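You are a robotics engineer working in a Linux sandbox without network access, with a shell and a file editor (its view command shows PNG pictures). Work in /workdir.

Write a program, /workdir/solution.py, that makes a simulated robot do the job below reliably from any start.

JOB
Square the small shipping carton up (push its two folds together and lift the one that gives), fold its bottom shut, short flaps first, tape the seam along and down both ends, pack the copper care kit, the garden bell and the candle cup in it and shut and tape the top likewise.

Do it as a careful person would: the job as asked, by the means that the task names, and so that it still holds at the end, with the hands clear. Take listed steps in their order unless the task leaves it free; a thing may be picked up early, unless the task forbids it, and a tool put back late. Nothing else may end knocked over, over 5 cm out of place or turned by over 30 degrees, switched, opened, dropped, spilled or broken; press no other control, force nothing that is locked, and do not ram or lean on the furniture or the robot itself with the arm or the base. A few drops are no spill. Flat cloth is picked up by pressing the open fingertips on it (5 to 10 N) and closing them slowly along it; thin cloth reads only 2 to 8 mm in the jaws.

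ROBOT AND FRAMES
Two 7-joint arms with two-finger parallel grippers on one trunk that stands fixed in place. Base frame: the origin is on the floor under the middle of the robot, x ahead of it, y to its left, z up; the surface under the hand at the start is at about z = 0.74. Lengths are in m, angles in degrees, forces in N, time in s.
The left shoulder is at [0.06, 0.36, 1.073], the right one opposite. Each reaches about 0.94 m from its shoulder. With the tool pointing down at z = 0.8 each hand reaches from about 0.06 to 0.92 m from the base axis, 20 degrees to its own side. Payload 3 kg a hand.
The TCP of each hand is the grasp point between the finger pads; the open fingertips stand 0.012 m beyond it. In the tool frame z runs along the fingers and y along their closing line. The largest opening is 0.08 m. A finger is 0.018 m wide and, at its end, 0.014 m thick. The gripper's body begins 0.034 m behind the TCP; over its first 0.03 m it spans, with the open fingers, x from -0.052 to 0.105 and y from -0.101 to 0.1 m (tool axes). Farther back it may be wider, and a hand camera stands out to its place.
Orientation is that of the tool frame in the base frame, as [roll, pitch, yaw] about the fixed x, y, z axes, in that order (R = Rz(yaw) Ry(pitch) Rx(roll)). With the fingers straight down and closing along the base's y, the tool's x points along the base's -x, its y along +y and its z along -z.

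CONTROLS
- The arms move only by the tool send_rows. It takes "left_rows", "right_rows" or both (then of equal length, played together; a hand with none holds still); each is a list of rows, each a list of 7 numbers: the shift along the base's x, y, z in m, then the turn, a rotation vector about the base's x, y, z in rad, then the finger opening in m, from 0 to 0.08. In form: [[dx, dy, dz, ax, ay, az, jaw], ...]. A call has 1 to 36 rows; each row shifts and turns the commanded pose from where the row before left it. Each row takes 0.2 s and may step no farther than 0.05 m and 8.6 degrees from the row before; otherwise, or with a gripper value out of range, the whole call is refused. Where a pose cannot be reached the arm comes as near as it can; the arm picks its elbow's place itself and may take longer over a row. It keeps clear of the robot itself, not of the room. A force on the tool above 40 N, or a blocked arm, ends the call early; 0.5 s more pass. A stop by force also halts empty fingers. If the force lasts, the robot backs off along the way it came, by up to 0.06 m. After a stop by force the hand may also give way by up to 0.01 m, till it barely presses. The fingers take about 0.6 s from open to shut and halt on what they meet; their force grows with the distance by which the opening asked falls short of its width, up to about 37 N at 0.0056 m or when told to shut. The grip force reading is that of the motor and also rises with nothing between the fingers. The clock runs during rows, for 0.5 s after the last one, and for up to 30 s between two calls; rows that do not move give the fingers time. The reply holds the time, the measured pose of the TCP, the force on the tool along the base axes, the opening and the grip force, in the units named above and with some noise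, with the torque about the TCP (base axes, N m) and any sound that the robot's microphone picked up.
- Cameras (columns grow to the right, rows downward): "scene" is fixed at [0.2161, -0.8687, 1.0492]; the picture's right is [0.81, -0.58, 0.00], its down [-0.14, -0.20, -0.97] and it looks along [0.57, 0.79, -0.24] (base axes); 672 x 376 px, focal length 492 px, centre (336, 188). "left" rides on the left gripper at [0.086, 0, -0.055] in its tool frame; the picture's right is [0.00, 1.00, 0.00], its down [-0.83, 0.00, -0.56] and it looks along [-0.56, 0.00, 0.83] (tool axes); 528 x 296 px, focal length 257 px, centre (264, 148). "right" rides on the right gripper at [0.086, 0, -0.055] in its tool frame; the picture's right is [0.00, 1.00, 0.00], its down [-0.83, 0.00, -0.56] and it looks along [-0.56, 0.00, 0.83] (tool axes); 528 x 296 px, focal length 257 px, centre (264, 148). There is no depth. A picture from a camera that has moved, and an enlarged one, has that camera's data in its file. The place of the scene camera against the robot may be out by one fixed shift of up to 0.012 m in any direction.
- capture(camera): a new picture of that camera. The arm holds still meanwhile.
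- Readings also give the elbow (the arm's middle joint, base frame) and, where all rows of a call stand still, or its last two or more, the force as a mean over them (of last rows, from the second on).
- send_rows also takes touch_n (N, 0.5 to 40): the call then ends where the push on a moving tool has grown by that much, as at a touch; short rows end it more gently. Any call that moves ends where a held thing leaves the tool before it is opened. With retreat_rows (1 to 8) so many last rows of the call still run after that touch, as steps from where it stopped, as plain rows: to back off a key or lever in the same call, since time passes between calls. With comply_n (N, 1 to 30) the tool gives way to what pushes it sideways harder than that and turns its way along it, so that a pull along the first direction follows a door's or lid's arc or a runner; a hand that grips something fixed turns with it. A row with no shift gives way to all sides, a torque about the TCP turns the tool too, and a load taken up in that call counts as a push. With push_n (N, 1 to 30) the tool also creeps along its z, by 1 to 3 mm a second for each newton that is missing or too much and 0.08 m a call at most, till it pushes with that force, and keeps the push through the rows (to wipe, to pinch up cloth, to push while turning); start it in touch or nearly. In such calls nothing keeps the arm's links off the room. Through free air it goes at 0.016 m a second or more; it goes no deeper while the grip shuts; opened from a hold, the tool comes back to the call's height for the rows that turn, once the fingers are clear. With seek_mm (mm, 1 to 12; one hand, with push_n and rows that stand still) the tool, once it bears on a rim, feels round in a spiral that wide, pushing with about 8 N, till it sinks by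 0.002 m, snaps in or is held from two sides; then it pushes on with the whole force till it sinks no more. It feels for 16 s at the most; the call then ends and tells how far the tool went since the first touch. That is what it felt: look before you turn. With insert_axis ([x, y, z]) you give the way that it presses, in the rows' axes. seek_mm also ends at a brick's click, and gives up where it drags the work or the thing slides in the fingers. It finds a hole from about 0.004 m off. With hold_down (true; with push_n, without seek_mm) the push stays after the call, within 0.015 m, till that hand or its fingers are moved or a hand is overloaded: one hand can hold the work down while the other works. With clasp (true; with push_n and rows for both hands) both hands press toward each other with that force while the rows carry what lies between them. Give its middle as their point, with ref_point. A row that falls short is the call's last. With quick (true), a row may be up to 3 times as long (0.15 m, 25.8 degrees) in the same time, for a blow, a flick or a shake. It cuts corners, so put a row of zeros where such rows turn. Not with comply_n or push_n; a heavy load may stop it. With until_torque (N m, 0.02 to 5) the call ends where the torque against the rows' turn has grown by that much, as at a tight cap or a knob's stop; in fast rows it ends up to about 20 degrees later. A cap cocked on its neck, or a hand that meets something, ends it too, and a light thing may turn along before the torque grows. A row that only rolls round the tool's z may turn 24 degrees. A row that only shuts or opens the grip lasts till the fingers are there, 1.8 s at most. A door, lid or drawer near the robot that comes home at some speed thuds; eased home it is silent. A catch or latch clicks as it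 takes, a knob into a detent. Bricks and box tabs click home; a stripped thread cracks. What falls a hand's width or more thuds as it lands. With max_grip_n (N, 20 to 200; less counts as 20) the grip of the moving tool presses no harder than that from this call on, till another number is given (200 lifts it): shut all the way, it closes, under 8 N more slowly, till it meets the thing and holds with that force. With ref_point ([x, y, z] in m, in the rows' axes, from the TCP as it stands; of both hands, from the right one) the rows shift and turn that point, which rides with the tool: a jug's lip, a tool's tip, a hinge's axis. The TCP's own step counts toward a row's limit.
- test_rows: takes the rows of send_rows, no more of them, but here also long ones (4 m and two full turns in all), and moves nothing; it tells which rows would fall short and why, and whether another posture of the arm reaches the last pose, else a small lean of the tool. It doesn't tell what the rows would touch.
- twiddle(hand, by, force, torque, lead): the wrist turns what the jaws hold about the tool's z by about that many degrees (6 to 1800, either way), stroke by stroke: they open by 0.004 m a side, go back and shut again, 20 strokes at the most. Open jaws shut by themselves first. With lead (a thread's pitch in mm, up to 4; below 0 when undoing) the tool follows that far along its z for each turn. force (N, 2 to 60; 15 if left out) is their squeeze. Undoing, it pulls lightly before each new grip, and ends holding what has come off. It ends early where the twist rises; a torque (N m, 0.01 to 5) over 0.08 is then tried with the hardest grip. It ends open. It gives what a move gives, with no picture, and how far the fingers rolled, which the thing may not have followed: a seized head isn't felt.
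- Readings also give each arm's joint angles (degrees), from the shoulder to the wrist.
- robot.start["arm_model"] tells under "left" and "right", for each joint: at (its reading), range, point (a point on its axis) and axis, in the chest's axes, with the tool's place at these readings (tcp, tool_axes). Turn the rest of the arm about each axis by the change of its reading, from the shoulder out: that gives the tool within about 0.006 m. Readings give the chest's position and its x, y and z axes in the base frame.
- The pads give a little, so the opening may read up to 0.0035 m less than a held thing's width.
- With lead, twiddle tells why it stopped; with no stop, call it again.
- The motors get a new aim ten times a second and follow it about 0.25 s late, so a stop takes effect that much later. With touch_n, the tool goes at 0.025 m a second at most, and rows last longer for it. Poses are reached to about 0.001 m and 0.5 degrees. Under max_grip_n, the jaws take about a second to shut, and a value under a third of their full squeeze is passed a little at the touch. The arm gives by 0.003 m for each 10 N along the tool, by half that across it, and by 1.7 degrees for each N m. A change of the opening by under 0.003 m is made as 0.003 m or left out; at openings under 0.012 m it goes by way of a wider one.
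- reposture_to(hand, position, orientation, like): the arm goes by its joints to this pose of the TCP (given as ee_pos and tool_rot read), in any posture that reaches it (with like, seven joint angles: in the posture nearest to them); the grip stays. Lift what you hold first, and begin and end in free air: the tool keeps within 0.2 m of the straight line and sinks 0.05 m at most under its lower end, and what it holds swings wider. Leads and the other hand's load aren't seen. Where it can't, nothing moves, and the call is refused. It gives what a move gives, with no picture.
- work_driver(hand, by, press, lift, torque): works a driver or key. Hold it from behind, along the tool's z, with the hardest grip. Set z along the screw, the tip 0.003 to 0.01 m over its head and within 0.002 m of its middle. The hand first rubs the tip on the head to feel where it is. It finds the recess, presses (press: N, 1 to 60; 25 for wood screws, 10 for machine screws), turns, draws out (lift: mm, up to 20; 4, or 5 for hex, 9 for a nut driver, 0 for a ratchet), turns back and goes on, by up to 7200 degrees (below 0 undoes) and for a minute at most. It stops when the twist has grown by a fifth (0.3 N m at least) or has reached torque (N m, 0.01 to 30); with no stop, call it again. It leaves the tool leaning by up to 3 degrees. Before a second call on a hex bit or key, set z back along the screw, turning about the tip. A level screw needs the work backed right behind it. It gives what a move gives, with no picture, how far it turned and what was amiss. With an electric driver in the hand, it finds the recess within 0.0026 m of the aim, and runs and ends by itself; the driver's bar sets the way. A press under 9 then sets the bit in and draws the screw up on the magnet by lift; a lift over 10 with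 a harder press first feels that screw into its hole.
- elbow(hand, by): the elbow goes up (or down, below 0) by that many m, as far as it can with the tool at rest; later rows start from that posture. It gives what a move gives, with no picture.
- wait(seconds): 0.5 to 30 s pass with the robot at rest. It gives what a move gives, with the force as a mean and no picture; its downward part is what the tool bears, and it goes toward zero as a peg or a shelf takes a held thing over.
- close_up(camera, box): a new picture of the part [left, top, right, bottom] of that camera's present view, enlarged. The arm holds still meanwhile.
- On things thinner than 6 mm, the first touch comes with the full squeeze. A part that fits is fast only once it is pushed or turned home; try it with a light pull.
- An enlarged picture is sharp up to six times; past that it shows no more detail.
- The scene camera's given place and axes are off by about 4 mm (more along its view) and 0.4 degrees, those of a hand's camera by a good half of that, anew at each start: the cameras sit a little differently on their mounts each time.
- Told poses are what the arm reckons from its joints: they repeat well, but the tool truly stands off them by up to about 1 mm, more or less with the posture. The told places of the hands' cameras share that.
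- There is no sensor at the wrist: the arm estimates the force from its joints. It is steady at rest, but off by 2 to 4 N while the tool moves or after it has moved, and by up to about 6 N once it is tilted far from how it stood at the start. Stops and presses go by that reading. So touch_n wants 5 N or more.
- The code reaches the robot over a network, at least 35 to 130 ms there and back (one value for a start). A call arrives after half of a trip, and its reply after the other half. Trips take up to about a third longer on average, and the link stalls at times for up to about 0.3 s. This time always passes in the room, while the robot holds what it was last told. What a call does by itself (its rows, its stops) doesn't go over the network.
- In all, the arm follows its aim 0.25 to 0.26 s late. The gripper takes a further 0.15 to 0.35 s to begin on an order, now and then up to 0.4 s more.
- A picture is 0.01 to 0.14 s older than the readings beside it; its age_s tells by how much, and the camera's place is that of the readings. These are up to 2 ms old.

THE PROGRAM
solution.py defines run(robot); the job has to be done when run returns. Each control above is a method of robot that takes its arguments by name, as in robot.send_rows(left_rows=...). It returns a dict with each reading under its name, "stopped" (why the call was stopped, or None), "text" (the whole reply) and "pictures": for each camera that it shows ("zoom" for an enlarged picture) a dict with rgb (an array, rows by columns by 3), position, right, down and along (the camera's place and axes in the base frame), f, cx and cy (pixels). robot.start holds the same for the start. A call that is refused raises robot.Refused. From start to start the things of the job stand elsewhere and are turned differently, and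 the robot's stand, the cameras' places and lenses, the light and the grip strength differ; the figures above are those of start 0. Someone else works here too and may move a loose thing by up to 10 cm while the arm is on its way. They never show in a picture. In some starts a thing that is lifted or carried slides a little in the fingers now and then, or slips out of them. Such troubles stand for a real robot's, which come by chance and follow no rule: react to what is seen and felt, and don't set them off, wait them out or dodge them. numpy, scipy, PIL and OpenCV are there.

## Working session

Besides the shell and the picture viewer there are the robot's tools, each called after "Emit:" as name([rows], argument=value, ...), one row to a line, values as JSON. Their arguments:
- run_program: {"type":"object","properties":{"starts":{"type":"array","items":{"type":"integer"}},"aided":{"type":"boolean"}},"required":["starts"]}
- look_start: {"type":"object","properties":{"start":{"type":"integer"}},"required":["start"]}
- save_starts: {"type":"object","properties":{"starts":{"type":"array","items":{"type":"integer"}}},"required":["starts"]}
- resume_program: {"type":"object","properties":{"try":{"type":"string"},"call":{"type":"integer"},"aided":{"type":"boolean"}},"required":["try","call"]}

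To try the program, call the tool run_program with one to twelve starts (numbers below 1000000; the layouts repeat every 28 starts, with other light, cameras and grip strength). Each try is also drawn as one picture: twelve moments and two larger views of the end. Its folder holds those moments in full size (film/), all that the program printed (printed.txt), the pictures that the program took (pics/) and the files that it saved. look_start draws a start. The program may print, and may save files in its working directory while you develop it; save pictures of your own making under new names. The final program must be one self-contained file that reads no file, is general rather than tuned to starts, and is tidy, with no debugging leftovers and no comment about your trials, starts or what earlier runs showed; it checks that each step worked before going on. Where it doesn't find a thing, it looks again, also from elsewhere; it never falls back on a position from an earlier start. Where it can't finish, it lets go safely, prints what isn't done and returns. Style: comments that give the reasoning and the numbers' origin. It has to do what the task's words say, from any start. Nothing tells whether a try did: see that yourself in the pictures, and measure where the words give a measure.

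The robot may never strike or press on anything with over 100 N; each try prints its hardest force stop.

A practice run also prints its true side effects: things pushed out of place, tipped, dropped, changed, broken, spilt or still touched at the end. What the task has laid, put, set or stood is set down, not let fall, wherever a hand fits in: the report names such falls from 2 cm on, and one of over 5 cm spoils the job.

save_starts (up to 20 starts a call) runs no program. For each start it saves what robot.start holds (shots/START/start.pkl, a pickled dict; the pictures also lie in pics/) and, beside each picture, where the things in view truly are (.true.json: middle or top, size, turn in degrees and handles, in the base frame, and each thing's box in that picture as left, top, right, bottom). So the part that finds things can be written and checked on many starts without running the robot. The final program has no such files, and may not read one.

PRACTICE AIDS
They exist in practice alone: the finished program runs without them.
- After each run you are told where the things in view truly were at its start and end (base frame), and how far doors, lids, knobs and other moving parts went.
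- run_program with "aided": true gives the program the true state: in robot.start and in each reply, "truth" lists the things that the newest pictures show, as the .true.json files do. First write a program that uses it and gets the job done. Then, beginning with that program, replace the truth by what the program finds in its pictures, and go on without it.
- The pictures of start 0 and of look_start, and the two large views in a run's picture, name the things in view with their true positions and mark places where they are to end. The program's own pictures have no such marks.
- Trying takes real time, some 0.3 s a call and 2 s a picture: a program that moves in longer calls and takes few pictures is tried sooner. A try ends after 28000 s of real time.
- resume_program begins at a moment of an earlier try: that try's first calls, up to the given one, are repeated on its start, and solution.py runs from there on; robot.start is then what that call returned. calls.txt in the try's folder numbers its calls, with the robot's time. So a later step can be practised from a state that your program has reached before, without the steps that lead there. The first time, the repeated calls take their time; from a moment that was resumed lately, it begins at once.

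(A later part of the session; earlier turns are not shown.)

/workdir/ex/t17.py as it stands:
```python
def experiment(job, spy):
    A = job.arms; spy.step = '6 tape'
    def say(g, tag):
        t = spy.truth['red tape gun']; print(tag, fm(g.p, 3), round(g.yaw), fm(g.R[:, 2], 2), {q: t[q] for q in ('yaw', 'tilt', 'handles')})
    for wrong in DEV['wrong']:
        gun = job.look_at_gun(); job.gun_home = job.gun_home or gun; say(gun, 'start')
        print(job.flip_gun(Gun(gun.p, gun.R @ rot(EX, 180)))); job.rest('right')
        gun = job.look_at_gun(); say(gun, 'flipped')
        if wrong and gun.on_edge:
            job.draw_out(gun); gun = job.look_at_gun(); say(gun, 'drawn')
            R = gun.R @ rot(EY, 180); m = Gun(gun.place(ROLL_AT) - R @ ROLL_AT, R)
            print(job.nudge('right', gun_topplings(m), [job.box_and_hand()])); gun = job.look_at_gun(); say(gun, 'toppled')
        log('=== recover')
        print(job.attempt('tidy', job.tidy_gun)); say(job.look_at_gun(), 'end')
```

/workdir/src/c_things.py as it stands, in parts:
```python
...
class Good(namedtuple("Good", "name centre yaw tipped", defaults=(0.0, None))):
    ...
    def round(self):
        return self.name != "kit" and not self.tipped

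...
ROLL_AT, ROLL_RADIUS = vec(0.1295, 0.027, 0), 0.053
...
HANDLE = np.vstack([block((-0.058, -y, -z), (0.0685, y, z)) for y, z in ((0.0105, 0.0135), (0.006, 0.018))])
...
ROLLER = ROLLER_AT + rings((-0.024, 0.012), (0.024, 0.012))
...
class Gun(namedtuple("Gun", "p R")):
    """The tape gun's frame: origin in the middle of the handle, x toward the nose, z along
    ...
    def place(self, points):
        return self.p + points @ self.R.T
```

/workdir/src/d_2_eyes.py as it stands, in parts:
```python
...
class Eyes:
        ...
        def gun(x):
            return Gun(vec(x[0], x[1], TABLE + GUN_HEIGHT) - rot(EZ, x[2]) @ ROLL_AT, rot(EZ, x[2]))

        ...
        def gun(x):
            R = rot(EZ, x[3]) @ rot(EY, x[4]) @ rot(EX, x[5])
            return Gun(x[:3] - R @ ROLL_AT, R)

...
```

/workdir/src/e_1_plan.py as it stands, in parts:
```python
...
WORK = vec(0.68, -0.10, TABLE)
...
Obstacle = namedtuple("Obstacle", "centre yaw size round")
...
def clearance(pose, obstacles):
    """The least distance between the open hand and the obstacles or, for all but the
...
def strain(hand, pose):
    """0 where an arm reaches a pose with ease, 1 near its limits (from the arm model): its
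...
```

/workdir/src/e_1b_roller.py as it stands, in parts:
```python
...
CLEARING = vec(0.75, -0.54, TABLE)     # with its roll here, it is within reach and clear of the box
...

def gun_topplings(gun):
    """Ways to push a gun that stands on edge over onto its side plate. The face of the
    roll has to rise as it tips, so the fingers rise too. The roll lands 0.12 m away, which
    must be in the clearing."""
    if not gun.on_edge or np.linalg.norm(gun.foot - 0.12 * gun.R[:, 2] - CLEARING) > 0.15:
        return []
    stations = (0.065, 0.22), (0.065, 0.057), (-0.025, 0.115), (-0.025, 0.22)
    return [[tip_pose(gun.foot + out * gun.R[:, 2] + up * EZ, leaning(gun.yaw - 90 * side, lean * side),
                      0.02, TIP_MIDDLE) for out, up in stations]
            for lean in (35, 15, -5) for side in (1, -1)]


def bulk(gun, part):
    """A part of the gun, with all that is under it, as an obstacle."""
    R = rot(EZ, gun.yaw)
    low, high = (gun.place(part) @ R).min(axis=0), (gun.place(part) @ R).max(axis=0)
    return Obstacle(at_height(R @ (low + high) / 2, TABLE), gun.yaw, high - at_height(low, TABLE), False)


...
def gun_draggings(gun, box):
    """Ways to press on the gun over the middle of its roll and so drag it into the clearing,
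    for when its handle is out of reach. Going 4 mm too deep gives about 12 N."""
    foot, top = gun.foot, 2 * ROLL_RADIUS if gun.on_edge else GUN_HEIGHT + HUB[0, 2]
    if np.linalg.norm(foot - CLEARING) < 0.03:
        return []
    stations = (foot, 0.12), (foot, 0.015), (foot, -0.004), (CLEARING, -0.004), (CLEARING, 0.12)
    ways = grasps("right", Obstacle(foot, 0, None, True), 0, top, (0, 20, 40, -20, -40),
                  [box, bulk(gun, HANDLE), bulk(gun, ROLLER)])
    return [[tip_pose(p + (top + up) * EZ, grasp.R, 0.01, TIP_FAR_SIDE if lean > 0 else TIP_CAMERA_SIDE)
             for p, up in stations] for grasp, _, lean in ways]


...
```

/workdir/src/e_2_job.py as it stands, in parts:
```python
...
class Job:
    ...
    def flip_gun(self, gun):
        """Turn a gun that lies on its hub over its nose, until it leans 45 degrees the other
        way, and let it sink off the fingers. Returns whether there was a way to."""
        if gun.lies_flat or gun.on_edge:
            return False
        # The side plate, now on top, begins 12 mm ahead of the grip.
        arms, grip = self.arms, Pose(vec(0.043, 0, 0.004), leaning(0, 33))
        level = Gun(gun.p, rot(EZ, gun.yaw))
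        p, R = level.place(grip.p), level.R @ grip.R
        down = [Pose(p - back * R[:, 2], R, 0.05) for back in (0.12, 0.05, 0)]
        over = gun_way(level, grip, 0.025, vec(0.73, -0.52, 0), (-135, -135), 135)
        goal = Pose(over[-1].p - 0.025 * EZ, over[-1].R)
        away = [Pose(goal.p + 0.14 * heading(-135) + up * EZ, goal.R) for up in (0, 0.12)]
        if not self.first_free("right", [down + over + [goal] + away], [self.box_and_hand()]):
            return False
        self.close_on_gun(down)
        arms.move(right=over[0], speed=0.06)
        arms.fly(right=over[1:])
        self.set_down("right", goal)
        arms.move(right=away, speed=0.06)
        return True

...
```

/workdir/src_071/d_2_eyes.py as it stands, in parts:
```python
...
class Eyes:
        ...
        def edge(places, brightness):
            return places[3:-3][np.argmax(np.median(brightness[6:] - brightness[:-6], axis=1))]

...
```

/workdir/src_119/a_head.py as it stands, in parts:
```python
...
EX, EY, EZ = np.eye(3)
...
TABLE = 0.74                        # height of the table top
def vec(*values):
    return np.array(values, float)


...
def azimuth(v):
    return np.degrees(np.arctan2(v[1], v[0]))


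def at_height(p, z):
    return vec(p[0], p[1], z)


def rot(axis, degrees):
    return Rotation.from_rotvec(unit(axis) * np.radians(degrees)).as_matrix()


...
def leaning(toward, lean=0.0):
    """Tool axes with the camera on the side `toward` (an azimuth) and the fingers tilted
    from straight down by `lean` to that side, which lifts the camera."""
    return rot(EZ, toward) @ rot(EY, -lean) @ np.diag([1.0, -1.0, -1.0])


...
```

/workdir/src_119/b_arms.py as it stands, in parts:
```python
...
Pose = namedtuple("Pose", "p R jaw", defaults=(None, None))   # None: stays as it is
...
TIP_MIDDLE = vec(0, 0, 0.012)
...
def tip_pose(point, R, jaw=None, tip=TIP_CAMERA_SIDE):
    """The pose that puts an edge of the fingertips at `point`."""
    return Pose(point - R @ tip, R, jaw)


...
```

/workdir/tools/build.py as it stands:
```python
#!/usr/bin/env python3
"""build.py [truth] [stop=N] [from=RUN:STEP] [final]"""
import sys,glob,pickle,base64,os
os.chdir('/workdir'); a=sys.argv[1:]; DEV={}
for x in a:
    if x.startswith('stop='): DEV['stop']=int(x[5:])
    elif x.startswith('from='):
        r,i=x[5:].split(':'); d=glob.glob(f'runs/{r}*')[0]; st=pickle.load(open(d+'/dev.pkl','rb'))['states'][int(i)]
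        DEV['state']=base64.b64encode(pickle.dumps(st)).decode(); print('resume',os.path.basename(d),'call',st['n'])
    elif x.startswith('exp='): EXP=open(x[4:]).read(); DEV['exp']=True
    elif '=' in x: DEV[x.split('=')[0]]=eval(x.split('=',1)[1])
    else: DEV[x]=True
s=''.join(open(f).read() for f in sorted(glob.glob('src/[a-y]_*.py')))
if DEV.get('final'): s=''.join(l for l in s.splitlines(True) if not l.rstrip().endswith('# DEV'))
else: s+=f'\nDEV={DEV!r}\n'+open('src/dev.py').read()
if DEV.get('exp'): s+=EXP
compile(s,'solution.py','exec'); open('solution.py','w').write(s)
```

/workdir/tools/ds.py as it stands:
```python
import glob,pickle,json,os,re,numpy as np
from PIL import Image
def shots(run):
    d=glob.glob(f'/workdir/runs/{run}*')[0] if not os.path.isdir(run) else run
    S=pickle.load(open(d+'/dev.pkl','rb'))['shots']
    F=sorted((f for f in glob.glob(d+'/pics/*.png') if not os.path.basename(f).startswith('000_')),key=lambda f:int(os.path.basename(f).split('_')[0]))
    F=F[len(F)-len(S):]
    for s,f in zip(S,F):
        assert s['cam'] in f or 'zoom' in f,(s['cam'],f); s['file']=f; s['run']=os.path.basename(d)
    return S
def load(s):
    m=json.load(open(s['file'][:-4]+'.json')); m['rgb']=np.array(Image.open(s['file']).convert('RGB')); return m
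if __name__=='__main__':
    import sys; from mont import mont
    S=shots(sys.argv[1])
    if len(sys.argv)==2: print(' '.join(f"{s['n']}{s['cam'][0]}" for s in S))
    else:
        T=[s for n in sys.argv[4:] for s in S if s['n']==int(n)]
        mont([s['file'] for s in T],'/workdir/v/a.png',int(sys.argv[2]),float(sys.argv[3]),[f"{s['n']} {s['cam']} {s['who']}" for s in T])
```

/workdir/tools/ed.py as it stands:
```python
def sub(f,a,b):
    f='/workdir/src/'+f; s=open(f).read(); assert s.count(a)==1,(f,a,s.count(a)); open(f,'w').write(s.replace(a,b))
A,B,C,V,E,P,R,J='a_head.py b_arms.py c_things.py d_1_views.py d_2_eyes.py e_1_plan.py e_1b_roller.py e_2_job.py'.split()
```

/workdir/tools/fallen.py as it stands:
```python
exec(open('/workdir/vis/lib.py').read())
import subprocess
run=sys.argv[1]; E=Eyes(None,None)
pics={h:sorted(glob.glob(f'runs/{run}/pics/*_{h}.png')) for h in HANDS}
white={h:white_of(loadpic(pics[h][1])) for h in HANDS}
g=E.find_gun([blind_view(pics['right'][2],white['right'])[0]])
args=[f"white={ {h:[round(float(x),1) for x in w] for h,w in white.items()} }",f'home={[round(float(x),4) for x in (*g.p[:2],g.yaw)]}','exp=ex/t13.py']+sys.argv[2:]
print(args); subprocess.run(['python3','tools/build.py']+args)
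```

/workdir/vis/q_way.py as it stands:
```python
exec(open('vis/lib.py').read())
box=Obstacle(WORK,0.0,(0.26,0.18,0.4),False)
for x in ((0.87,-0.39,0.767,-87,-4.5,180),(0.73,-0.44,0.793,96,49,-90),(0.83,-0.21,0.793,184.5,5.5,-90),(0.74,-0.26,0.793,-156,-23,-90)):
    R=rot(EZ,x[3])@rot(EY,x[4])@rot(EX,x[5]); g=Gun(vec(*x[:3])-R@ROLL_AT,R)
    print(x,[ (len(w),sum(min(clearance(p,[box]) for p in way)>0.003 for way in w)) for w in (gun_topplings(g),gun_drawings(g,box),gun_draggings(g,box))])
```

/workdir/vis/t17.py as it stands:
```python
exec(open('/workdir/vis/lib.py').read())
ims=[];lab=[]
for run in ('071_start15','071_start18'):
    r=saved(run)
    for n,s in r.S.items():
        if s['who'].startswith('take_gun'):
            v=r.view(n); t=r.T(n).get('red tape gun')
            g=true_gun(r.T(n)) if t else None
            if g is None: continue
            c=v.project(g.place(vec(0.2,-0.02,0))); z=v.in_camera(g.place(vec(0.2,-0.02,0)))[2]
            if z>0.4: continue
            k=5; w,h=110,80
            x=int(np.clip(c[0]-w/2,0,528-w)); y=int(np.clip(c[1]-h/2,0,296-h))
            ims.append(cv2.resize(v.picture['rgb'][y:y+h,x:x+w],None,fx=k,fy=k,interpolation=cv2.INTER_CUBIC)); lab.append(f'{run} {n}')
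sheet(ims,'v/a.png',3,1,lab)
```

Emit:
resume_program(try="114_start160", call=112, aided=true)

```text
start 160: the program ran to its end; ended at 717 s after 280 calls; force stops 0; side effects: none; picture: runs/128_start160/film.png
truly, at the start (base frame, m): small shipping carton middle [0.69, -0.075, 0.742], turned -90.0 degrees; copper care kit middle [0.715, 0.345, 0.756], turned 86.0 degrees; small shipping carton inside top [0.64, -0.075, 0.818], turned -90.0 degrees; garden bell middle [0.826, 0.197, 0.765], turned -48.0 degrees; candle cup middle [0.55, 0.226, 0.759], turned -122.0 degrees; small shipping carton back bottom flap middle [0.596, -0.225, 0.751], turned to 0.0 degrees (shut 90.0, open 0.0); small shipping carton right bottom flap middle [0.6, -0.26, 0.744], turned to -0.0 degrees (shut 90.0, open 0.0); small shipping carton front bottom flap middle [0.596, -0.075, 0.742], turned to 0.0 degrees (shut 90.0, open 0.0); small shipping carton left bottom flap middle [0.6, -0.04, 0.748], turned to 0.0 degrees (shut 90.0, open 0.0); small shipping carton back wall middle [0.69, -0.225, 0.751], turned to 178.0 degrees (shut 90.0, open 0.0); small shipping carton right wall middle [0.69, -0.26, 0.744], turned to 2.0 degrees (shut 90.0, open 0.0); small shipping carton left wall middle [0.69, -0.04, 0.748], turned to 2.0 degrees (shut 90.0, open 0.0); small shipping carton back top flap middle [0.784, -0.225, 0.751], turned to 0.0 degrees (shut 90.0, open 0.0); small shipping carton right top flap middle [0.78, -0.26, 0.744], turned to -0.0 degrees (shut 90.0, open 0.0); small shipping carton front top flap middle [0.784, -0.075, 0.742], turned to 0.0 degrees (shut 90.0, open 0.0); small shipping carton left top flap middle [0.78, -0.04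, 0.748], turned to 0.0 degrees (shut 90.0, open 0.0)
truly, at the end (base frame, m): small shipping carton middle [0.684, -0.024, 0.871], turned -179.0 degrees; copper care kit middle [0.715, 0.345, 0.756], turned 86.0 degrees; garden bell middle [0.778, 0.229, 0.765], turned -47.0 degrees; candle cup middle [0.55, 0.226, 0.759], turned -122.0 degrees; small shipping carton front bottom flap middle [0.684, -0.054, 0.95], turned to 52.9 degrees (shut 90.0, open 0.0); small shipping carton right bottom flap middle [0.608, -0.103, 0.919], turned to 95.8 degrees (shut 90.0, open 0.0); small shipping carton back bottom flap middle [0.679, -0.147, 0.95], turned to 52.7 degrees (shut 90.0, open 0.0); small shipping carton right wall middle [0.57, -0.102, 0.871], turned to 87.4 degrees (shut 90.0, open 0.0); small shipping carton left bottom flap middle [0.755, -0.098, 0.921], turned to 93.0 degrees (shut 90.0, open 0.0); red tape gun middle [0.723, -0.504, 0.769], turned 11.0 degrees; small shipping carton back wall middle [0.679, -0.177, 0.871], turned to 92.6 degrees (shut 90.0, open 0.0)
truly, parts that move: small shipping carton back bottom flap turns from 90 (shut) to 0 (open) degrees: 0 at the start, 0 to 52.7 on the way, 52.7 at the end; small shipping carton right bottom flap turns from 90 (shut) to 0 (open) degrees: -0 at the start, -0 to 95.8 on the way, 95.8 at the end; small shipping carton front bottom flap turns from 90 (shut) to 0 (open) degrees: 0 at the start, 0 to 52.9 on the way, 52.9 at the end; small shipping carton left bottom flap turns from 90 (shut) to 0 (open) degrees: 0 at the start, 0 to 93 on the way, 93 at the end; small shipping carton back wall turns from 90 (shut) to 0 (open) degrees: 178 at the start, 92.6 to 178 on the way, 92.6 at the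 end; small shipping carton right wall turns from 90 (shut) to 0 (open) degrees: 2 at the start, 2 to 87.4 on the way, 87.4 at the end; small shipping carton left wall turns from 90 (shut) to 0 (open) degrees: 2 at the start, 2 to 2 on the way, 2 at the end; small shipping carton back top flap turns from 90 (shut) to 0 (open) degrees: 0 at the start, 0 to 0.3 on the way, 0.3 at the end
start (0.634 -0.540 0.769) 10 (0.00 0.00 1.00) {'yaw': 10.0, 'tilt': 0, 'handles': [[0.635, -0.539, 0.769]]}
True
flipped (0.745 -0.507 0.908) 95 (-1.00 -0.09 0.00) {'yaw': 96.0, 'tilt': 90, 'handles': [[0.745, -0.508, 0.908]]}
drawn (0.685 -0.541 0.908) 0 (-0.01 1.00 0.00) {'yaw': 0.0, 'tilt': 90, 'handles': [[0.685, -0.539, 0.908]]}
True
toppled (0.686 -0.506 0.908) -7 (0.12 0.99 0.00) {'yaw': -7.0, 'tilt': 90, 'handles': [[0.686, -0.505, 0.908]]}
True
end (0.635 -0.539 0.769) 10 (0.00 0.00 1.00) {'yaw': 10.0, 'tilt': 0, 'handles': [[0.635, -0.539, 0.769]]}
start (0.635 -0.539 0.769) 10 (0.00 0.00 1.00) {'yaw': 10.0, 'tilt': 0, 'handles': [[0.635, -0.539, 0.769]]}
True
flipped (0.754 -0.479 0.908) 102 (-0.98 -0.22 0.00) {'yaw': 104.0, 'tilt': 90, 'handles': [[0.756, -0.48, 0.908]]}
Trying to tidy: the gun does not lie where it can be taken
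True
end (0.635 -0.539 0.769) 11 (0.00 0.00 1.00) {'yaw': 11.0, 'tilt': 0, 'handles': [[0.635, -0.539, 0.769]]}
ok 16 calls 392
```

```bash
cd /workdir; cut -c1-150 runs/128_start160/log.txt | grep  "find_\|nudge:1422\|draw_out:1992\|===\|recover\|flip_gun:2016" | grep -v "TROUBLE the tape\|find_slide\|back_off\|rest:\|posture" | head -60
```

```text
   > find_gun (0.6345 -0.5399) 10.1 met 0.92 err (-0.5 -0.7 0.0) 0.1
125 [243] flip_gun:2016 R p(0.619 -0.630 1.024) F(-1 -1 4) g80.0 q(-56 31 11 112 92 96 -142) 
   > find_fallen_gun (0.745 -0.507 0.908) yaw 95 pitch 49 z (-1.00 -0.09 0.00) foot (0.740 -0.443 0.740)
140 [273] draw_out:1992 R p(0.706 -0.540 0.885) F(-1 2 1) g34.0 q(-4 34 -13 99 10 48 -22) 
   > find_fallen_gun (0.685 -0.541 0.908) yaw 0 pitch 49 z (-0.01 1.00 0.00) foot (0.750 -0.540 0.740)
153 [295] nudge:1422 R p(0.750 -0.522 0.865) F(-1 -2 2) g20.0 q(-10 53 -18 71 47 79 49) 
   > find_fallen_gun (0.686 -0.506 0.908) yaw -7 pitch 49 z (0.12 0.99 0.00) foot (0.751 -0.514 0.740)
=== recover
   > find_fallen_gun (0.687 -0.505 0.908) yaw -8 pitch 49 z (0.14 0.99 0.00) foot (0.751 -0.514 0.740)
173 [327] nudge:1422<ready_gun:2038 R p(0.747 -0.532 0.865) F(1 1 -2) g19.6 q(3 45 -13 87 -33 55 -68) 
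   > find_fallen_gun (0.683 -0.538 0.908) yaw 4 pitch 49 z (-0.06 1.00 0.00) foot (0.748 -0.534 0.740)
185 [348] nudge:1422<ready_gun:2038 R p(0.748 -0.552 0.864) F(1 -0 -1) g19.6 q(1 42 -14 92 -37 45 -75) 
   > find_gun (0.7210 -0.7668) 53.9 met 0.94 err (0.1 0.1 0.0) -0.1
193 [365] draw_out:1992<ready_gun:2039 R p(0.651 -0.567 0.769) F(0 -2 0) g22.0 q(-0 43 -19 107 23 34 -34) 
   > find_gun (0.6204 -0.5666) 0.2 met 0.92 err (-0.6 -0.4 0.0) 0.2
   > find_gun (0.6201 -0.5666) 0.0 met 0.86 err (-0.9 -0.6 0.0) 0.0
   > find_gun (0.6348 -0.5393) 10.5 met 0.94 err (-0.3 0.2 0.0) 0.5
   > find_gun (0.6345 -0.5394) 10.5 met 0.95 err (-0.5 0.1 0.0) 0.5
   > find_gun (0.6346 -0.5392) 10.4 met 0.94 err (-0.5 0.3 0.0) 0.4
231 [439] flip_gun:2016 R p(0.620 -0.631 1.023) F(-2 1 2) g80.0 q(-49 31 3 111 95 100 -142) 
   > find_fallen_gun (0.754 -0.479 0.908) yaw 102 pitch 49 z (-0.98 -0.22 0.00) foot (0.740 -0.416 0.740)
=== recover
   > find_fallen_gun (0.756 -0.479 0.908) yaw 104 pitch 48 z (-0.97 -0.23 0.00) foot (0.740 -0.416 0.740)
254 [479] draw_out:1992<ready_gun:2039 R p(0.704 -0.540 0.884) F(-0 2 0) g34.0 q(-3 34 -14 99 11 48 -22) 
   > find_fallen_gun (0.687 -0.540 0.908) yaw -0 pitch 49 z (0.01 1.00 0.00) foot (0.752 -0.541 0.740)
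267 [500] nudge:1422<ready_gun:2038 R p(0.752 -0.559 0.865) F(0 -2 -2) g20.4 q(0 44 -12 89 -36 48 -74) 
   > find_fallen_gun (0.686 -0.574 0.908) yaw 13 pitch 49 z (-0.22 0.97 0.00) foot (0.749 -0.560 0.740)
279 [522] nudge:1422<ready_gun:2038 R p(0.754 -0.576 0.865) F(1 1 -1) g20.4 q(-2 42 -13 94 -41 37 -82) 
   > find_fallen_gun (0.695 -0.605 0.908) yaw 26 pitch 49 z (-0.45 0.89 0.00) foot (0.752 -0.576 0.740)
293 [545] draw_out:1992<ready_gun:2039 R p(0.705 -0.540 0.886) F(1 -0 1) g34.0 q(-1 35 -16 99 12 48 -24) 
   > find_fallen_gun (0.685 -0.541 0.908) yaw 0 pitch 49 z (-0.01 1.00 0.00) foot (0.750 -0.540 0.740)
306 [567] nudge:1422<ready_gun:2038 R p(0.751 -0.559 0.865) F(1 2 -1) g20.0 q(1 44 -14 90 -34 47 -75) 
   > find_fallen_gun (0.686 -0.574 0.908) yaw 10 pitch 49 z (-0.17 0.98 0.00) foot (0.749 -0.563 0.740)
318 [589] nudge:1422<ready_gun:2038 R p(0.753 -0.580 0.864) F(-1 0 -0) g20.4 q(-1 43 -15 93 -38 38 -82) 
   > find_fallen_gun (0.691 -0.603 0.908) yaw 12 pitch 49 z (-0.22 0.98 0.00) foot (0.754 -0.589 0.740)
332 [612] draw_out:1992<ready_gun:2039 R p(0.705 -0.541 0.886) F(-0 -1 0) g34.0 q(-1 35 -17 99 13 48 -23) 
   > find_fallen_gun (0.685 -0.542 0.908) yaw 0 pitch 49 z (-0.01 1.00 0.00) foot (0.750 -0.541 0.740)
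345 [633] nudge:1422<ready_gun:2038 R p(0.749 -0.559 0.864) F(2 0 -1) g19.6 q(3 44 -16 90 -34 46 -75) 
!! recover <run_path>.Trouble: the gun does not lie where it can be taken
   > find_box inverted (0.6814 -0.1000) yaw 0.8 shear 2.7 flaps (102 96 53 55) met 0.91 err (-0.2 0.4) -0.2 true shear 2.6 flaps (93 96 53 53) tilt 90
   > find_gun (0.7382 -0.7828) 57.3 met 0.94
359 [659] nudge:1422<ready_gun:2039 R p(0.751 -0.539 0.813) F(2 -2 11) g9.6 q(2 45 -18 99 -62 21 -72) 
   > find_gun (0.7043 -0.6642) 57.5 met 0.95 err (-1.1 0.1 0.0) 0.5
367 [676] draw_out:1992<ready_gun:2039 R p(0.650 -0.567 0.769) F(0 0 -1) g22.0 q(-4 42 -15 108 18 33 -31) 
   > find_gun (0.6193 -0.5674) 0.3 met 0.91 err (-0.7 -0.1 0.0) 0.3
   > find_gun (0.6190 -0.5672) 0.2 met 0.86 err (-1.0 0.0 0.0) 0.2
   > find_gun (0.6341 -0.5392) 10.7 met 0.93 err (-0.8 -0.5 0.0) -0.3
   > find_gun (0.6345 -0.5393) 10.7 met 0.94 err (-0.4 -0.6 0.0) -0.3
```

```bash
cd /workdir && python3 - <<'EOF'
exec(open('tools/ed.py').read())
s=open('src/'+R).read()
a=s.index('def gun_topplings'); b=s.index('def bulk')
s=s[:a]+'''def gun_topplings(gun):
    """Ways to push a gun that stands on edge over onto its side plate. The roll lands
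    0.12 m away, which must be in the clearing."""
    hub = gun.R[:, 2]
    if not gun.on_edge or np.linalg.norm(gun.foot - 0.12 * hub - CLEARING) > 0.15:
        return []
    # The face of the roll has to rise as it tips, so the fingers rise too. A raised handle
    # gives the better lever.
    foot, stations = gun.foot, ((0.065, 0.22), (0.065, 0.057), (-0.025, 0.115), (-0.025, 0.22))
    if gun.p[2] > TABLE + 0.14:
        foot = at_height(gun.place(0.045 * EX), TABLE)
        stations = (0.06, 0.25), (0.06, 0.12), (-0.05, 0.125), (-0.05, 0.25)
    return [[tip_pose(foot + out * hub + up * EZ, leaning(azimuth(-side * hub), lean * side), 0.02, TIP_MIDDLE)
             for out, up in stations] for lean in (35, 15, -5) for side in (1, -1)]


'''+s[b:]
open('src/'+R,'w').write(s)
EOF
sed -i 's/R = gun.R @ rot(EY, 180); m = Gun(gun.place(ROLL_AT) - R @ ROLL_AT, R)/m = Gun(gun.p, gun.R * (1, 1, -1))/' ex/t17.py && python3 tools/build.py from=114_start160:6 exp=ex/t17.py "wrong=[1,0]"
```

```text
resume 114_start160 call 112
```

Emit:
resume_program(try="114_start160", call=112, aided=true)

```text
start 160: the program ran to its end; ended at 622 s after 215 calls; force stops 0; side effects: none; picture: runs/129_start160/film.png
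truly, at the start (base frame, m): small shipping carton middle [0.69, -0.075, 0.742], turned -90.0 degrees; copper care kit middle [0.715, 0.345, 0.756], turned 86.0 degrees; small shipping carton inside top [0.64, -0.075, 0.818], turned -90.0 degrees; garden bell middle [0.826, 0.197, 0.765], turned -48.0 degrees; candle cup middle [0.55, 0.226, 0.759], turned -122.0 degrees; small shipping carton back bottom flap middle [0.596, -0.225, 0.751], turned to 0.0 degrees (shut 90.0, open 0.0); small shipping carton right bottom flap middle [0.6, -0.26, 0.744], turned to -0.0 degrees (shut 90.0, open 0.0); small shipping carton front bottom flap middle [0.596, -0.075, 0.742], turned to 0.0 degrees (shut 90.0, open 0.0); small shipping carton left bottom flap middle [0.6, -0.04, 0.748], turned to 0.0 degrees (shut 90.0, open 0.0); small shipping carton back wall middle [0.69, -0.225, 0.751], turned to 178.0 degrees (shut 90.0, open 0.0); small shipping carton right wall middle [0.69, -0.26, 0.744], turned to 2.0 degrees (shut 90.0, open 0.0); small shipping carton left wall middle [0.69, -0.04, 0.748], turned to 2.0 degrees (shut 90.0, open 0.0); small shipping carton back top flap middle [0.784, -0.225, 0.751], turned to 0.0 degrees (shut 90.0, open 0.0); small shipping carton right top flap middle [0.78, -0.26, 0.744], turned to -0.0 degrees (shut 90.0, open 0.0); small shipping carton front top flap middle [0.784, -0.075, 0.742], turned to 0.0 degrees (shut 90.0, open 0.0); small shipping carton left top flap middle [0.78, -0.04, 0.748], turned to 0.0 degrees (shut 90.0, open 0.0)
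truly, at the end (base frame, m): small shipping carton middle [0.684, -0.024, 0.871], turned -179.0 degrees; copper care kit middle [0.715, 0.345, 0.756], turned 86.0 degrees; garden bell middle [0.778, 0.229, 0.765], turned -47.0 degrees; candle cup middle [0.55, 0.226, 0.759], turned -122.0 degrees; small shipping carton front bottom flap middle [0.684, -0.054, 0.95], turned to 52.9 degrees (shut 90.0, open 0.0); small shipping carton right bottom flap middle [0.608, -0.103, 0.919], turned to 95.8 degrees (shut 90.0, open 0.0); small shipping carton back bottom flap middle [0.679, -0.147, 0.95], turned to 52.7 degrees (shut 90.0, open 0.0); small shipping carton right wall middle [0.57, -0.102, 0.871], turned to 87.4 degrees (shut 90.0, open 0.0); small shipping carton left bottom flap middle [0.755, -0.098, 0.921], turned to 93.0 degrees (shut 90.0, open 0.0); red tape gun middle [0.724, -0.505, 0.769], turned 11.0 degrees; small shipping carton back wall middle [0.679, -0.177, 0.871], turned to 92.6 degrees (shut 90.0, open 0.0)
truly, parts that move: small shipping carton back bottom flap turns from 90 (shut) to 0 (open) degrees: 0 at the start, 0 to 52.7 on the way, 52.7 at the end; small shipping carton right bottom flap turns from 90 (shut) to 0 (open) degrees: -0 at the start, -0 to 95.8 on the way, 95.8 at the end; small shipping carton front bottom flap turns from 90 (shut) to 0 (open) degrees: 0 at the start, 0 to 52.9 on the way, 52.9 at the end; small shipping carton left bottom flap turns from 90 (shut) to 0 (open) degrees: 0 at the start, 0 to 93 on the way, 93 at the end; small shipping carton back wall turns from 90 (shut) to 0 (open) degrees: 178 at the start, 92.6 to 178 on the way, 92.6 at the end; small shipping carton right wall turns from 90 (shut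) to 0 (open) degrees: 2 at the start, 2 to 87.4 on the way, 87.4 at the end; small shipping carton left wall turns from 90 (shut) to 0 (open) degrees: 2 at the start, 2 to 2 on the way, 2 at the end; small shipping carton back top flap turns from 90 (shut) to 0 (open) degrees: 0 at the start, 0 to 0.3 on the way, 0.3 at the end
start (0.634 -0.540 0.769) 10 (0.00 0.00 1.00) {'yaw': 10.0, 'tilt': 0, 'handles': [[0.635, -0.539, 0.769]]}
True
flipped (0.753 -0.491 0.908) 109 (-0.95 -0.33 0.00) {'yaw': 110.0, 'tilt': 90, 'handles': [[0.754, -0.492, 0.908]]}
drawn (0.684 -0.539 0.908) -1 (0.02 1.00 0.00) {'yaw': 0.0, 'tilt': 90, 'handles': [[0.683, -0.54, 0.908]]}
True
toppled (0.718 -0.266 0.765) -48 (0.01 -0.01 -1.00) {'yaw': -50.0, 'tilt': 176, 'handles': [[0.72, -0.264, 0.761]]}
True
end (0.635 -0.541 0.769) 11 (0.00 0.00 1.00) {'yaw': 11.0, 'tilt': 0, 'handles': [[0.636, -0.54, 0.769]]}
start (0.635 -0.541 0.769) 11 (0.00 0.00 1.00) {'yaw': 11.0, 'tilt': 0, 'handles': [[0.636, -0.54, 0.769]]}
True
flipped (0.749 -0.494 0.907) 102 (-0.98 -0.22 0.00) {'yaw': 103.0, 'tilt': 90, 'handles': [[0.749, -0.495, 0.908]]}
True
end (0.635 -0.540 0.769) 11 (0.00 0.00 1.00) {'yaw': 11.0, 'tilt': 0, 'handles': [[0.636, -0.54, 0.769]]}
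ok 16 calls 327
```

```bash
cd /workdir; cut -c1-150 runs/129_start160/log.txt | grep  "find_\|nudge:1422\|draw_out:199[0-9]\|===\|recover\|flip_gun" | grep -v "TROUBLE the tape\|find_slide\|back_off\|rest:\|posture" | sed -n '15,75p'
```

```text
139 [267] close_on_gun:2028<draw_out:1995 R p(0.746 -0.473 0.885) F(-1 -0 1) g34.4 q(-14 38 6 91 -4 51 -116) 
140 [273] draw_out:1996 R p(0.704 -0.540 0.886) F(-0 1 0) g34.0 q(-3 34 -14 99 10 48 -22) 
141 [275] draw_out:1997 R p(0.705 -0.540 0.886) F(0 -0 1) g79.6 q(-3 34 -14 99 11 48 -22) 
142 [276] draw_out:1998 R p(0.705 -0.539 1.036) F(2 0 0) g79.6 q(-2 23 -15 93 7 65 -20) 
   > find_fallen_gun (0.684 -0.539 0.908) yaw -1 pitch 49 z (0.02 1.00 0.00) foot (0.749 -0.540 0.740)
   > find_fallen_gun (0.718 -0.266 0.765) yaw -48 pitch -1 z (0.01 -0.01 -1.00) foot (0.784 -0.381 0.740)
=== recover
   > find_fallen_gun (0.719 -0.266 0.764) yaw -49 pitch -2 z (0.02 -0.02 -1.00) foot (0.784 -0.381 0.740)
172 [324] close_on_gun:2025<draw_out:1995 R p(0.739 -0.288 0.804) F(-0 0 0) g79.2 q(6 44 0 95 0 42 -126) 
173 [326] close_on_gun:2026<draw_out:1995 R p(0.739 -0.288 0.764) F(0 -0 2) g79.2 q(7 48 -1 93 1 38 -126) 
174 [328] close_on_gun:2028<draw_out:1995 R p(0.739 -0.288 0.764) F(-0 -0 2) g22.0 q(7 48 -1 93 1 39 -126) 
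175 [332] draw_out:1996<ready_gun:2043 R p(0.650 -0.513 0.764) F(-2 0 -0) g22.0 q(-22 39 8 112 -10 30 -188) 
176 [334] draw_out:1997<ready_gun:2043 R p(0.651 -0.513 0.765) F(0 1 -0) g80.0 q(-22 39 8 112 -10 30 -188) 
177 [335] draw_out:1998<ready_gun:2043 R p(0.651 -0.513 0.915) F(-0 -1 -1) g80.0 q(-24 22 10 114 -6 45 -190) 
   > find_fallen_gun (0.623 -0.512 0.761) yaw 0 pitch -2 z (0.04 -0.00 -1.00) foot (0.753 -0.539 0.740)
187 [355] close_on_gun:2025<flip_gun:2016 R p(0.638 -0.512 0.806) F(-0 0 1) g50.0 q(-38 36 21 133 -3 -17 -202) 
188 [358] close_on_gun:2026<flip_gun:2016 R p(0.666 -0.512 0.767) F(0 0 3) g50.0 q(-31 44 13 124 -13 -18 -191) 
189 [360] close_on_gun:2028<flip_gun:2016 R p(0.666 -0.512 0.767) F(-0 -1 4) g22.0 q(-30 44 12 124 -12 -18 -191) 
190 [361] flip_gun:2017<ready_gun:2042 R p(0.666 -0.512 0.798) F(0 1 -5) g22.0 q(-33 39 15 126 -14 -15 -189) 
191 [369] flip_gun:2018<ready_gun:2042 R p(0.722 -0.529 0.956) F(-2 1 -0) g22.0 q(-20 35 -12 107 105 83 -142) 
192 [370] flip_gun:2018<ready_gun:2042 R p(0.719 -0.531 0.928) F(-2 -1 -2) g22.0 q(-25 45 -7 104 111 96 -148) 
193 [371] set_down:1574<flip_gun:2019 R p(0.719 -0.532 0.929) F(-2 0 -1) g22.0 q(-26 45 -7 103 111 97 -148) 
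194 [373] set_down:1575<flip_gun:2019 R p(0.719 -0.532 0.911) F(-2 -1 3) g22.0 q(-26 48 -7 102 111 98 -149) stopped in row 1 (right hand): the force o
195 [375] set_down:1576<flip_gun:2019 R p(0.718 -0.531 0.911) F(-2 0 3) g80.0 q(-26 48 -7 102 111 98 -148) 
196 [380] flip_gun:2020<ready_gun:2042 R p(0.619 -0.630 1.024) F(-2 1 2) g80.0 q(-34 31 -14 112 101 106 -141) 
   > find_fallen_gun (0.753 -0.521 0.908) yaw 5 pitch 49 z (-0.09 1.00 0.00) foot (0.818 -0.515 0.740)
   > find_gun (0.7902 -0.7310) 57.2 met 0.94 err (-1.0 0.2 0.0) 0.2
   > find_gun (0.7177 -0.6730) 61.6 met 0.93 err (-0.9 1.3 0.0) 0.6
218 [423] close_on_gun:2025<draw_out:1995 R p(0.732 -0.647 0.808) F(0 0 0) g80.0 q(-30 52 10 79 -10 50 -79) 
219 [425] close_on_gun:2026<draw_out:1995 R p(0.732 -0.647 0.769) F(1 0 2) g80.0 q(-30 56 9 77 -11 47 -79) 
220 [427] close_on_gun:2028<draw_out:1995 R p(0.732 -0.647 0.769) F(0 -0 2) g22.0 q(-30 56 9 77 -11 47 -79) 
221 [430] draw_out:1996<ready_gun:2043 R p(0.651 -0.566 0.769) F(1 -1 0) g22.0 q(-17 40 -2 108 2 32 -20) 
222 [432] draw_out:1997<ready_gun:2043 R p(0.651 -0.566 0.769) F(2 -1 0) g80.0 q(-17 40 -2 108 2 32 -21) 
223 [434] draw_out:1998<ready_gun:2043 R p(0.650 -0.566 0.918) F(1 0 -1) g80.0 q(-17 24 -3 110 2 47 -20) 
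   > find_gun (0.6200 -0.5662) -0.1 met 0.92 err (-0.0 -0.3 0.0) -0.1
   > find_gun (0.6195 -0.5660) -0.3 met 0.86 err (-0.5 -0.3 0.0) -0.3
   > find_gun (0.6356 -0.5409) 10.8 met 0.93 err (-0.4 -1.1 0.0) -0.2
   > find_gun (0.6354 -0.5407) 10.8 met 0.93 err (-0.6 -0.9 0.0) -0.2
   > find_gun (0.6351 -0.5406) 10.8 met 0.93 err (-0.8 -0.8 0.0) -0.2
249 [478] close_on_gun:2025<flip_gun:2016 R p(0.651 -0.537 0.813) F(0 0 2) g50.0 q(-53 40 30 127 -23 -9 -201) 
250 [481] close_on_gun:2026<flip_gun:2016 R p(0.677 -0.534 0.775) F(-1 -0 6) g50.0 q(-48 48 26 120 -23 -10 -200) 
251 [483] close_on_gun:2028<flip_gun:2016 R p(0.678 -0.533 0.775) F(0 2 6) g22.0 q(-47 47 25 120 -23 -9 -200) 
252 [484] flip_gun:2017 R p(0.677 -0.533 0.798) F(0 0 -4) g22.0 q(-49 44 28 122 -24 -8 -199) 
253 [492] flip_gun:2018 R p(0.722 -0.530 0.957) F(-2 -0 -1) g22.0 q(-39 35 10 106 96 74 -142) 
254 [493] flip_gun:2018 R p(0.719 -0.532 0.929) F(-3 1 -0) g22.0 q(-43 46 13 103 101 86 -150) 
255 [494] set_down:1574<flip_gun:2019 R p(0.719 -0.531 0.928) F(-2 0 -0) g22.0 q(-43 46 13 103 101 86 -150) 
256 [495] set_down:1575<flip_gun:2019 R p(0.719 -0.531 0.919) F(-2 -1 -1) g22.0 q(-43 47 13 102 100 87 -150) stopped in row 1 (right hand): the force 
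257 [497] set_down:1576<flip_gun:2019 R p(0.718 -0.531 0.920) F(-4 -1 4) g79.6 q(-43 46 13 102 101 86 -150) 
258 [502] flip_gun:2020 R p(0.619 -0.631 1.024) F(-3 -0 4) g79.6 q(-53 31 8 112 94 97 -142) 
   > find_fallen_gun (0.749 -0.494 0.907) yaw 102 pitch 48 z (-0.98 -0.22 0.00) foot (0.735 -0.429 0.740)
=== recover
   > find_fallen_gun (0.749 -0.494 0.908) yaw 102 pitch 48 z (-0.98 -0.21 0.00) foot (0.735 -0.430 0.740)
278 [533] close_on_gun:2025<draw_out:1995 R p(0.745 -0.474 0.925) F(0 -2 -0) g79.6 q(-13 34 4 92 -3 54 -110) 
279 [535] close_on_gun:2026<draw_out:1995 R p(0.745 -0.475 0.885) F(-1 0 3) g79.6 q(-13 38 4 92 -3 50 -109) 
280 [537] close_on_gun:2028<draw_out:1995 R p(0.745 -0.474 0.885) F(-1 0 1) g34.0 q(-13 38 4 92 -3 50 -110) 
281 [542] draw_out:1996<ready_gun:2043 R p(0.704 -0.540 0.885) F(-1 0 1) g34.0 q(-3 34 -14 99 11 48 -22) 
282 [544] draw_out:1997<ready_gun:2043 R p(0.705 -0.540 0.885) F(-0 1 0) g79.6 q(-3 34 -14 99 11 48 -22) 
283 [546] draw_out:1998<ready_gun:2043 R p(0.704 -0.541 1.035) F(1 -0 -0) g79.6 q(-2 24 -16 92 7 65 -20) 
   > find_fallen_gun (0.686 -0.539 0.908) yaw -2 pitch 49 z (0.03 1.00 0.00) foot (0.751 -0.541 0.740)
   > find_gun (0.7202 -0.7680) 55.7 met 0.94 err (0.4 -0.2 0.0) -0.3
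299 [573] close_on_gun:2025<draw_out:1995 R p(0.737 -0.743 0.809) F(-0 -0 0) g79.6 q(-24 63 -9 58 10 59 -89) 
```

```bash
cd /workdir && python3 - <<'EOF'
exec(open('tools/ed.py').read())
sub(R,'''0, top, (0, 20, 40, -20, -40),
''','''0, top + 0.012, (0, 20, 40, -20, -40),
''')
sub(J,'''        """Turn a gun that lies on its hub over its nose, until it leans 45 degrees the other
        way, and let it sink off the fingers. Returns whether there was a way to."""''','''        """Turn a gun that lies on its hub over its nose, until it leans 45 degrees the other
        way. Let go, it settles on edge. Returns whether there was a way to."""''')
EOF
python3 vis/q_way.py; sed -n '151,180p' runs/118_start179/calls.txt | tr '\n' ';'
```

```text
(0.87, -0.39, 0.767, -87, -4.5, 180) [(0, 0), (0, 0), (31, np.int64(31))]
(0.73, -0.44, 0.793, 96, 49, -90) [(0, 0), (36, np.int64(36)), (4, np.int64(4))]
(0.83, -0.21, 0.793, 184.5, 5.5, -90) [(0, 0), (0, 0), (0, 0)]
(0.74, -0.26, 0.793, -156, -23, -90) [(0, 0), (0, 0), (2, np.int64(2))]
151 269.4 s test_rows;152 271.9 s send_rows;153 272.1 s capture;154 273.6 s send_rows;155 275.8 s send_rows;156 277.6 s send_rows;157 278.0 s capture;158 279.7 s send_rows;159 285.7 s send_rows;160 288.7 s send_rows;161 290.5 s send_rows;162 291.8 s send_rows;163 293.8 s send_rows;164 296.7 s send_rows;165 301.9 s send_rows;166 302.0 s capture;167 302.3 s capture;168 302.7 s capture;169 302.8 s capture;170 305.5 s send_rows;171 305.6 s capture;172 305.8 s capture;173 308.3 s send_rows;174 310.7 s send_rows;175 310.9 s capture;176 311.0 s capture;177 313.9 s send_rows;178 314.0 s capture;179 316.5 s send_rows;180 316.6 s capture;
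```

```bash
cd /workdir && cat > vis/q_way2.py <<'EOF'
exec(open('vis/lib.py').read())
box=Obstacle(WORK,0.0,(0.26,0.18,0.4),False)
x=(0.83,-0.21,0.793,184.5,5.5,-90)
R=rot(EZ,x[3])@rot(EY,x[4])@rot(EX,x[5]); g=Gun(vec(*x[:3])-R@ROLL_AT,R)
out=[]
for toward in range(-180,180,15):
    for lean in (0,20,40,-20,-40,-55,55):
        pose=Pose(g.foot+0.118*EZ,leaning(toward,lean)); c=[round(clearance(pose,[o]),3) for o in (box,bulk(g,HANDLE),bulk(g,ROLLER))]
        s=max(strain('right',pose),strain('right',pose._replace(p=pose.p+0.1*EZ)))
        if s<1.8: out.append((min(c),toward,lean,c,round(s,2)))
for o in sorted(out)[::-1][:8]: print(o)
EOF
python3 vis/q_way2.py
```

```text
(np.float64(0.004), -75, -40, [np.float64(0.011), np.float64(0.004), np.float64(0.011)], np.float64(1.45))
(np.float64(0.003), -75, -55, [np.float64(0.006), np.float64(0.003), np.float64(0.006)], np.float64(1.69))
(np.float64(0.003), -90, -40, [np.float64(0.005), np.float64(0.003), np.float64(0.015)], np.float64(0.81))
(np.float64(0.003), -90, -55, [np.float64(0.005), np.float64(0.003), np.float64(0.01)], np.float64(0.88))
(np.float64(0.001), -60, -20, [np.float64(0.001), np.float64(0.006), np.float64(0.018)], np.float64(1.61))
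(np.float64(-0.0), 105, 55, [np.float64(-0.0), np.float64(0.003), np.float64(0.006)], np.float64(1.69))
(np.float64(-0.0), 90, 55, [np.float64(-0.0), np.float64(0.003), np.float64(0.01)], np.float64(0.88))
(np.float64(-0.0), 90, 40, [np.float64(-0.0), np.float64(0.003), np.float64(0.015)], np.float64(0.81))
```

```bash
cd /workdir && sed -i 's/0, top + 0.012, (0, 20, 40, -20, -40)/0, top + 0.015, (0, 20, 40, -20, -40)/' src/e_1b_roller.py && python3 vis/q_way.py && python3 tools/fallen.py 118_start179 n=165
```

```text
(0.87, -0.39, 0.767, -87, -4.5, 180) [(0, 0), (0, 0), (31, np.int64(31))]
(0.73, -0.44, 0.793, 96, 49, -90) [(0, 0), (36, np.int64(36)), (4, np.int64(4))]
(0.83, -0.21, 0.793, 184.5, 5.5, -90) [(0, 0), (0, 0), (1, np.int64(1))]
(0.74, -0.26, 0.793, -156, -23, -90) [(0, 0), (0, 0), (2, np.int64(2))]
["white={'left': [154.9, 158.0, 130.9], 'right': [137.8, 136.0, 108.8]}", 'home=[0.6185, -0.5743, 17.7298]', 'exp=ex/t13.py', 'n=165']
```

Emit:
resume_program(try="118_start179", call=165, aided=true)

```text
start 179: the program ran to its end; ended at 992 s after 419 calls; force stops 0; side effects: none; picture: runs/130_start179/film.png
truly, at the start (base frame, m): small shipping carton middle [0.733, -0.1, 0.742], turned -97.0 degrees; copper care kit middle [0.812, 0.115, 0.756], turned 89.0 degrees; small shipping carton inside top [0.684, -0.094, 0.818], turned -97.0 degrees; garden bell middle [0.703, 0.185, 0.765], turned 130.0 degrees; candle cup middle [0.595, 0.115, 0.759], turned 153.0 degrees; small shipping carton back bottom flap middle [0.621, -0.237, 0.751], turned to 0.0 degrees (shut 90.0, open 0.0); small shipping carton right bottom flap middle [0.62, -0.272, 0.744], turned to -0.0 degrees (shut 90.0, open 0.0); small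 shipping carton back wall middle [0.714, -0.249, 0.751], turned to 178.0 degrees (shut 90.0, open 0.0); small shipping carton front bottom flap middle [0.64, -0.088, 0.742], turned to 0.0 degrees (shut 90.0, open 0.0); small shipping carton back top flap middle [0.807, -0.261, 0.751], turned to 0.0 degrees (shut 90.0, open 0.0); small shipping carton left bottom flap middle [0.649, -0.054, 0.748], turned to 0.0 degrees (shut 90.0, open 0.0); red tape gun middle [0.7, -0.527, 0.769], turned 17.0 degrees; small shipping carton left wall middle [0.738, -0.066, 0.748], turned to 2.0 degrees (shut 90.0, open 0.0); small shipping carton front top flap middle [0.826, -0.112, 0.742], turned to 0.0 degrees (shut 90.0, open 0.0); small shipping carton left top flap middle [0.827, -0.077, 0.748], turned to 0.0 degrees (shut 90.0, open 0.0)
truly, at the end (base frame, m): small shipping carton middle [0.657, -0.028, 0.871], turned -178.0 degrees; copper care kit middle [0.6, 0.274, 0.756], turned 90.0 degrees; garden bell middle [0.78, 0.237, 0.765], turned 133.0 degrees; candle cup middle [0.688, 0.298, 0.759], turned 92.0 degrees; small shipping carton back bottom flap middle [0.655, -0.151, 0.95], turned to 53.4 degrees (shut 90.0, open 0.0); small shipping carton front bottom flap middle [0.658, -0.058, 0.95], turned to 53.3 degrees (shut 90.0, open 0.0); small shipping carton right bottom flap middle [0.583, -0.109, 0.918], turned to 97.2 degrees (shut 90.0, open 0.0); small shipping carton back wall middle [0.656, -0.181, 0.871], turned to 92.6 degrees (shut 90.0, open 0.0); small shipping carton right wall middle [0.545, -0.109, 0.871], turned to 87.4 degrees (shut 90.0, open 0.0); small shipping carton left bottom flap middle [0.73, -0.1, 0.922], turned to 91.9 degrees (shut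 90.0, open 0.0); small shipping carton back top flap middle [0.656, -0.18, 0.778], turned to 1.5 degrees (shut 90.0, open 0.0)
truly, parts that move: small shipping carton back bottom flap turns from 90 (shut) to 0 (open) degrees: 0 at the start, -4.4 to 90.5 on the way, 53.4 at the end; small shipping carton right bottom flap turns from 90 (shut) to 0 (open) degrees: -0 at the start, -0 to 165 on the way, 97.2 at the end; small shipping carton back wall turns from 90 (shut) to 0 (open) degrees: 178 at the start, 49.3 to 178 on the way, 92.6 at the end; small shipping carton front bottom flap turns from 90 (shut) to 0 (open) degrees: 0 at the start, 0 to 90.4 on the way, 53.3 at the end; small shipping carton back top flap turns from 90 (shut) to 0 (open) degrees: 0 at the start, -0.1 to 6.4 on the way, 1.5 at the end; small shipping carton left bottom flap turns from 90 (shut) to 0 (open) degrees: 0 at the start, 0 to 155 on the way, 91.9 at the end; small shipping carton left wall turns from 90 (shut) to 0 (open) degrees: 2 at the start, 2 to 130.7 on the way, 87.4 at the end; small shipping carton front top flap turns from 90 (shut) to 0 (open) degrees: 0 at the start, -0.6 to 1 on the way, 0.1 at the end
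Trying to seal: the tape gun is not in sight
Trying to seal: the tape gun is not in sight
Trying to seal: a finger came down on the gun
Trying to seal: a finger came down on the gun
Trying to seal: a finger came down on the gun
Trying to seal: a finger came down on the gun
Trying to seal: a finger came down on the gun
Trying to seal: a finger came down on the gun
Trying to tidy: a finger came down on the gun
Trying to tidy: a finger came down on the gun
Trying to tidy: a finger came down on the gun
False True
ok 16 calls 584
```

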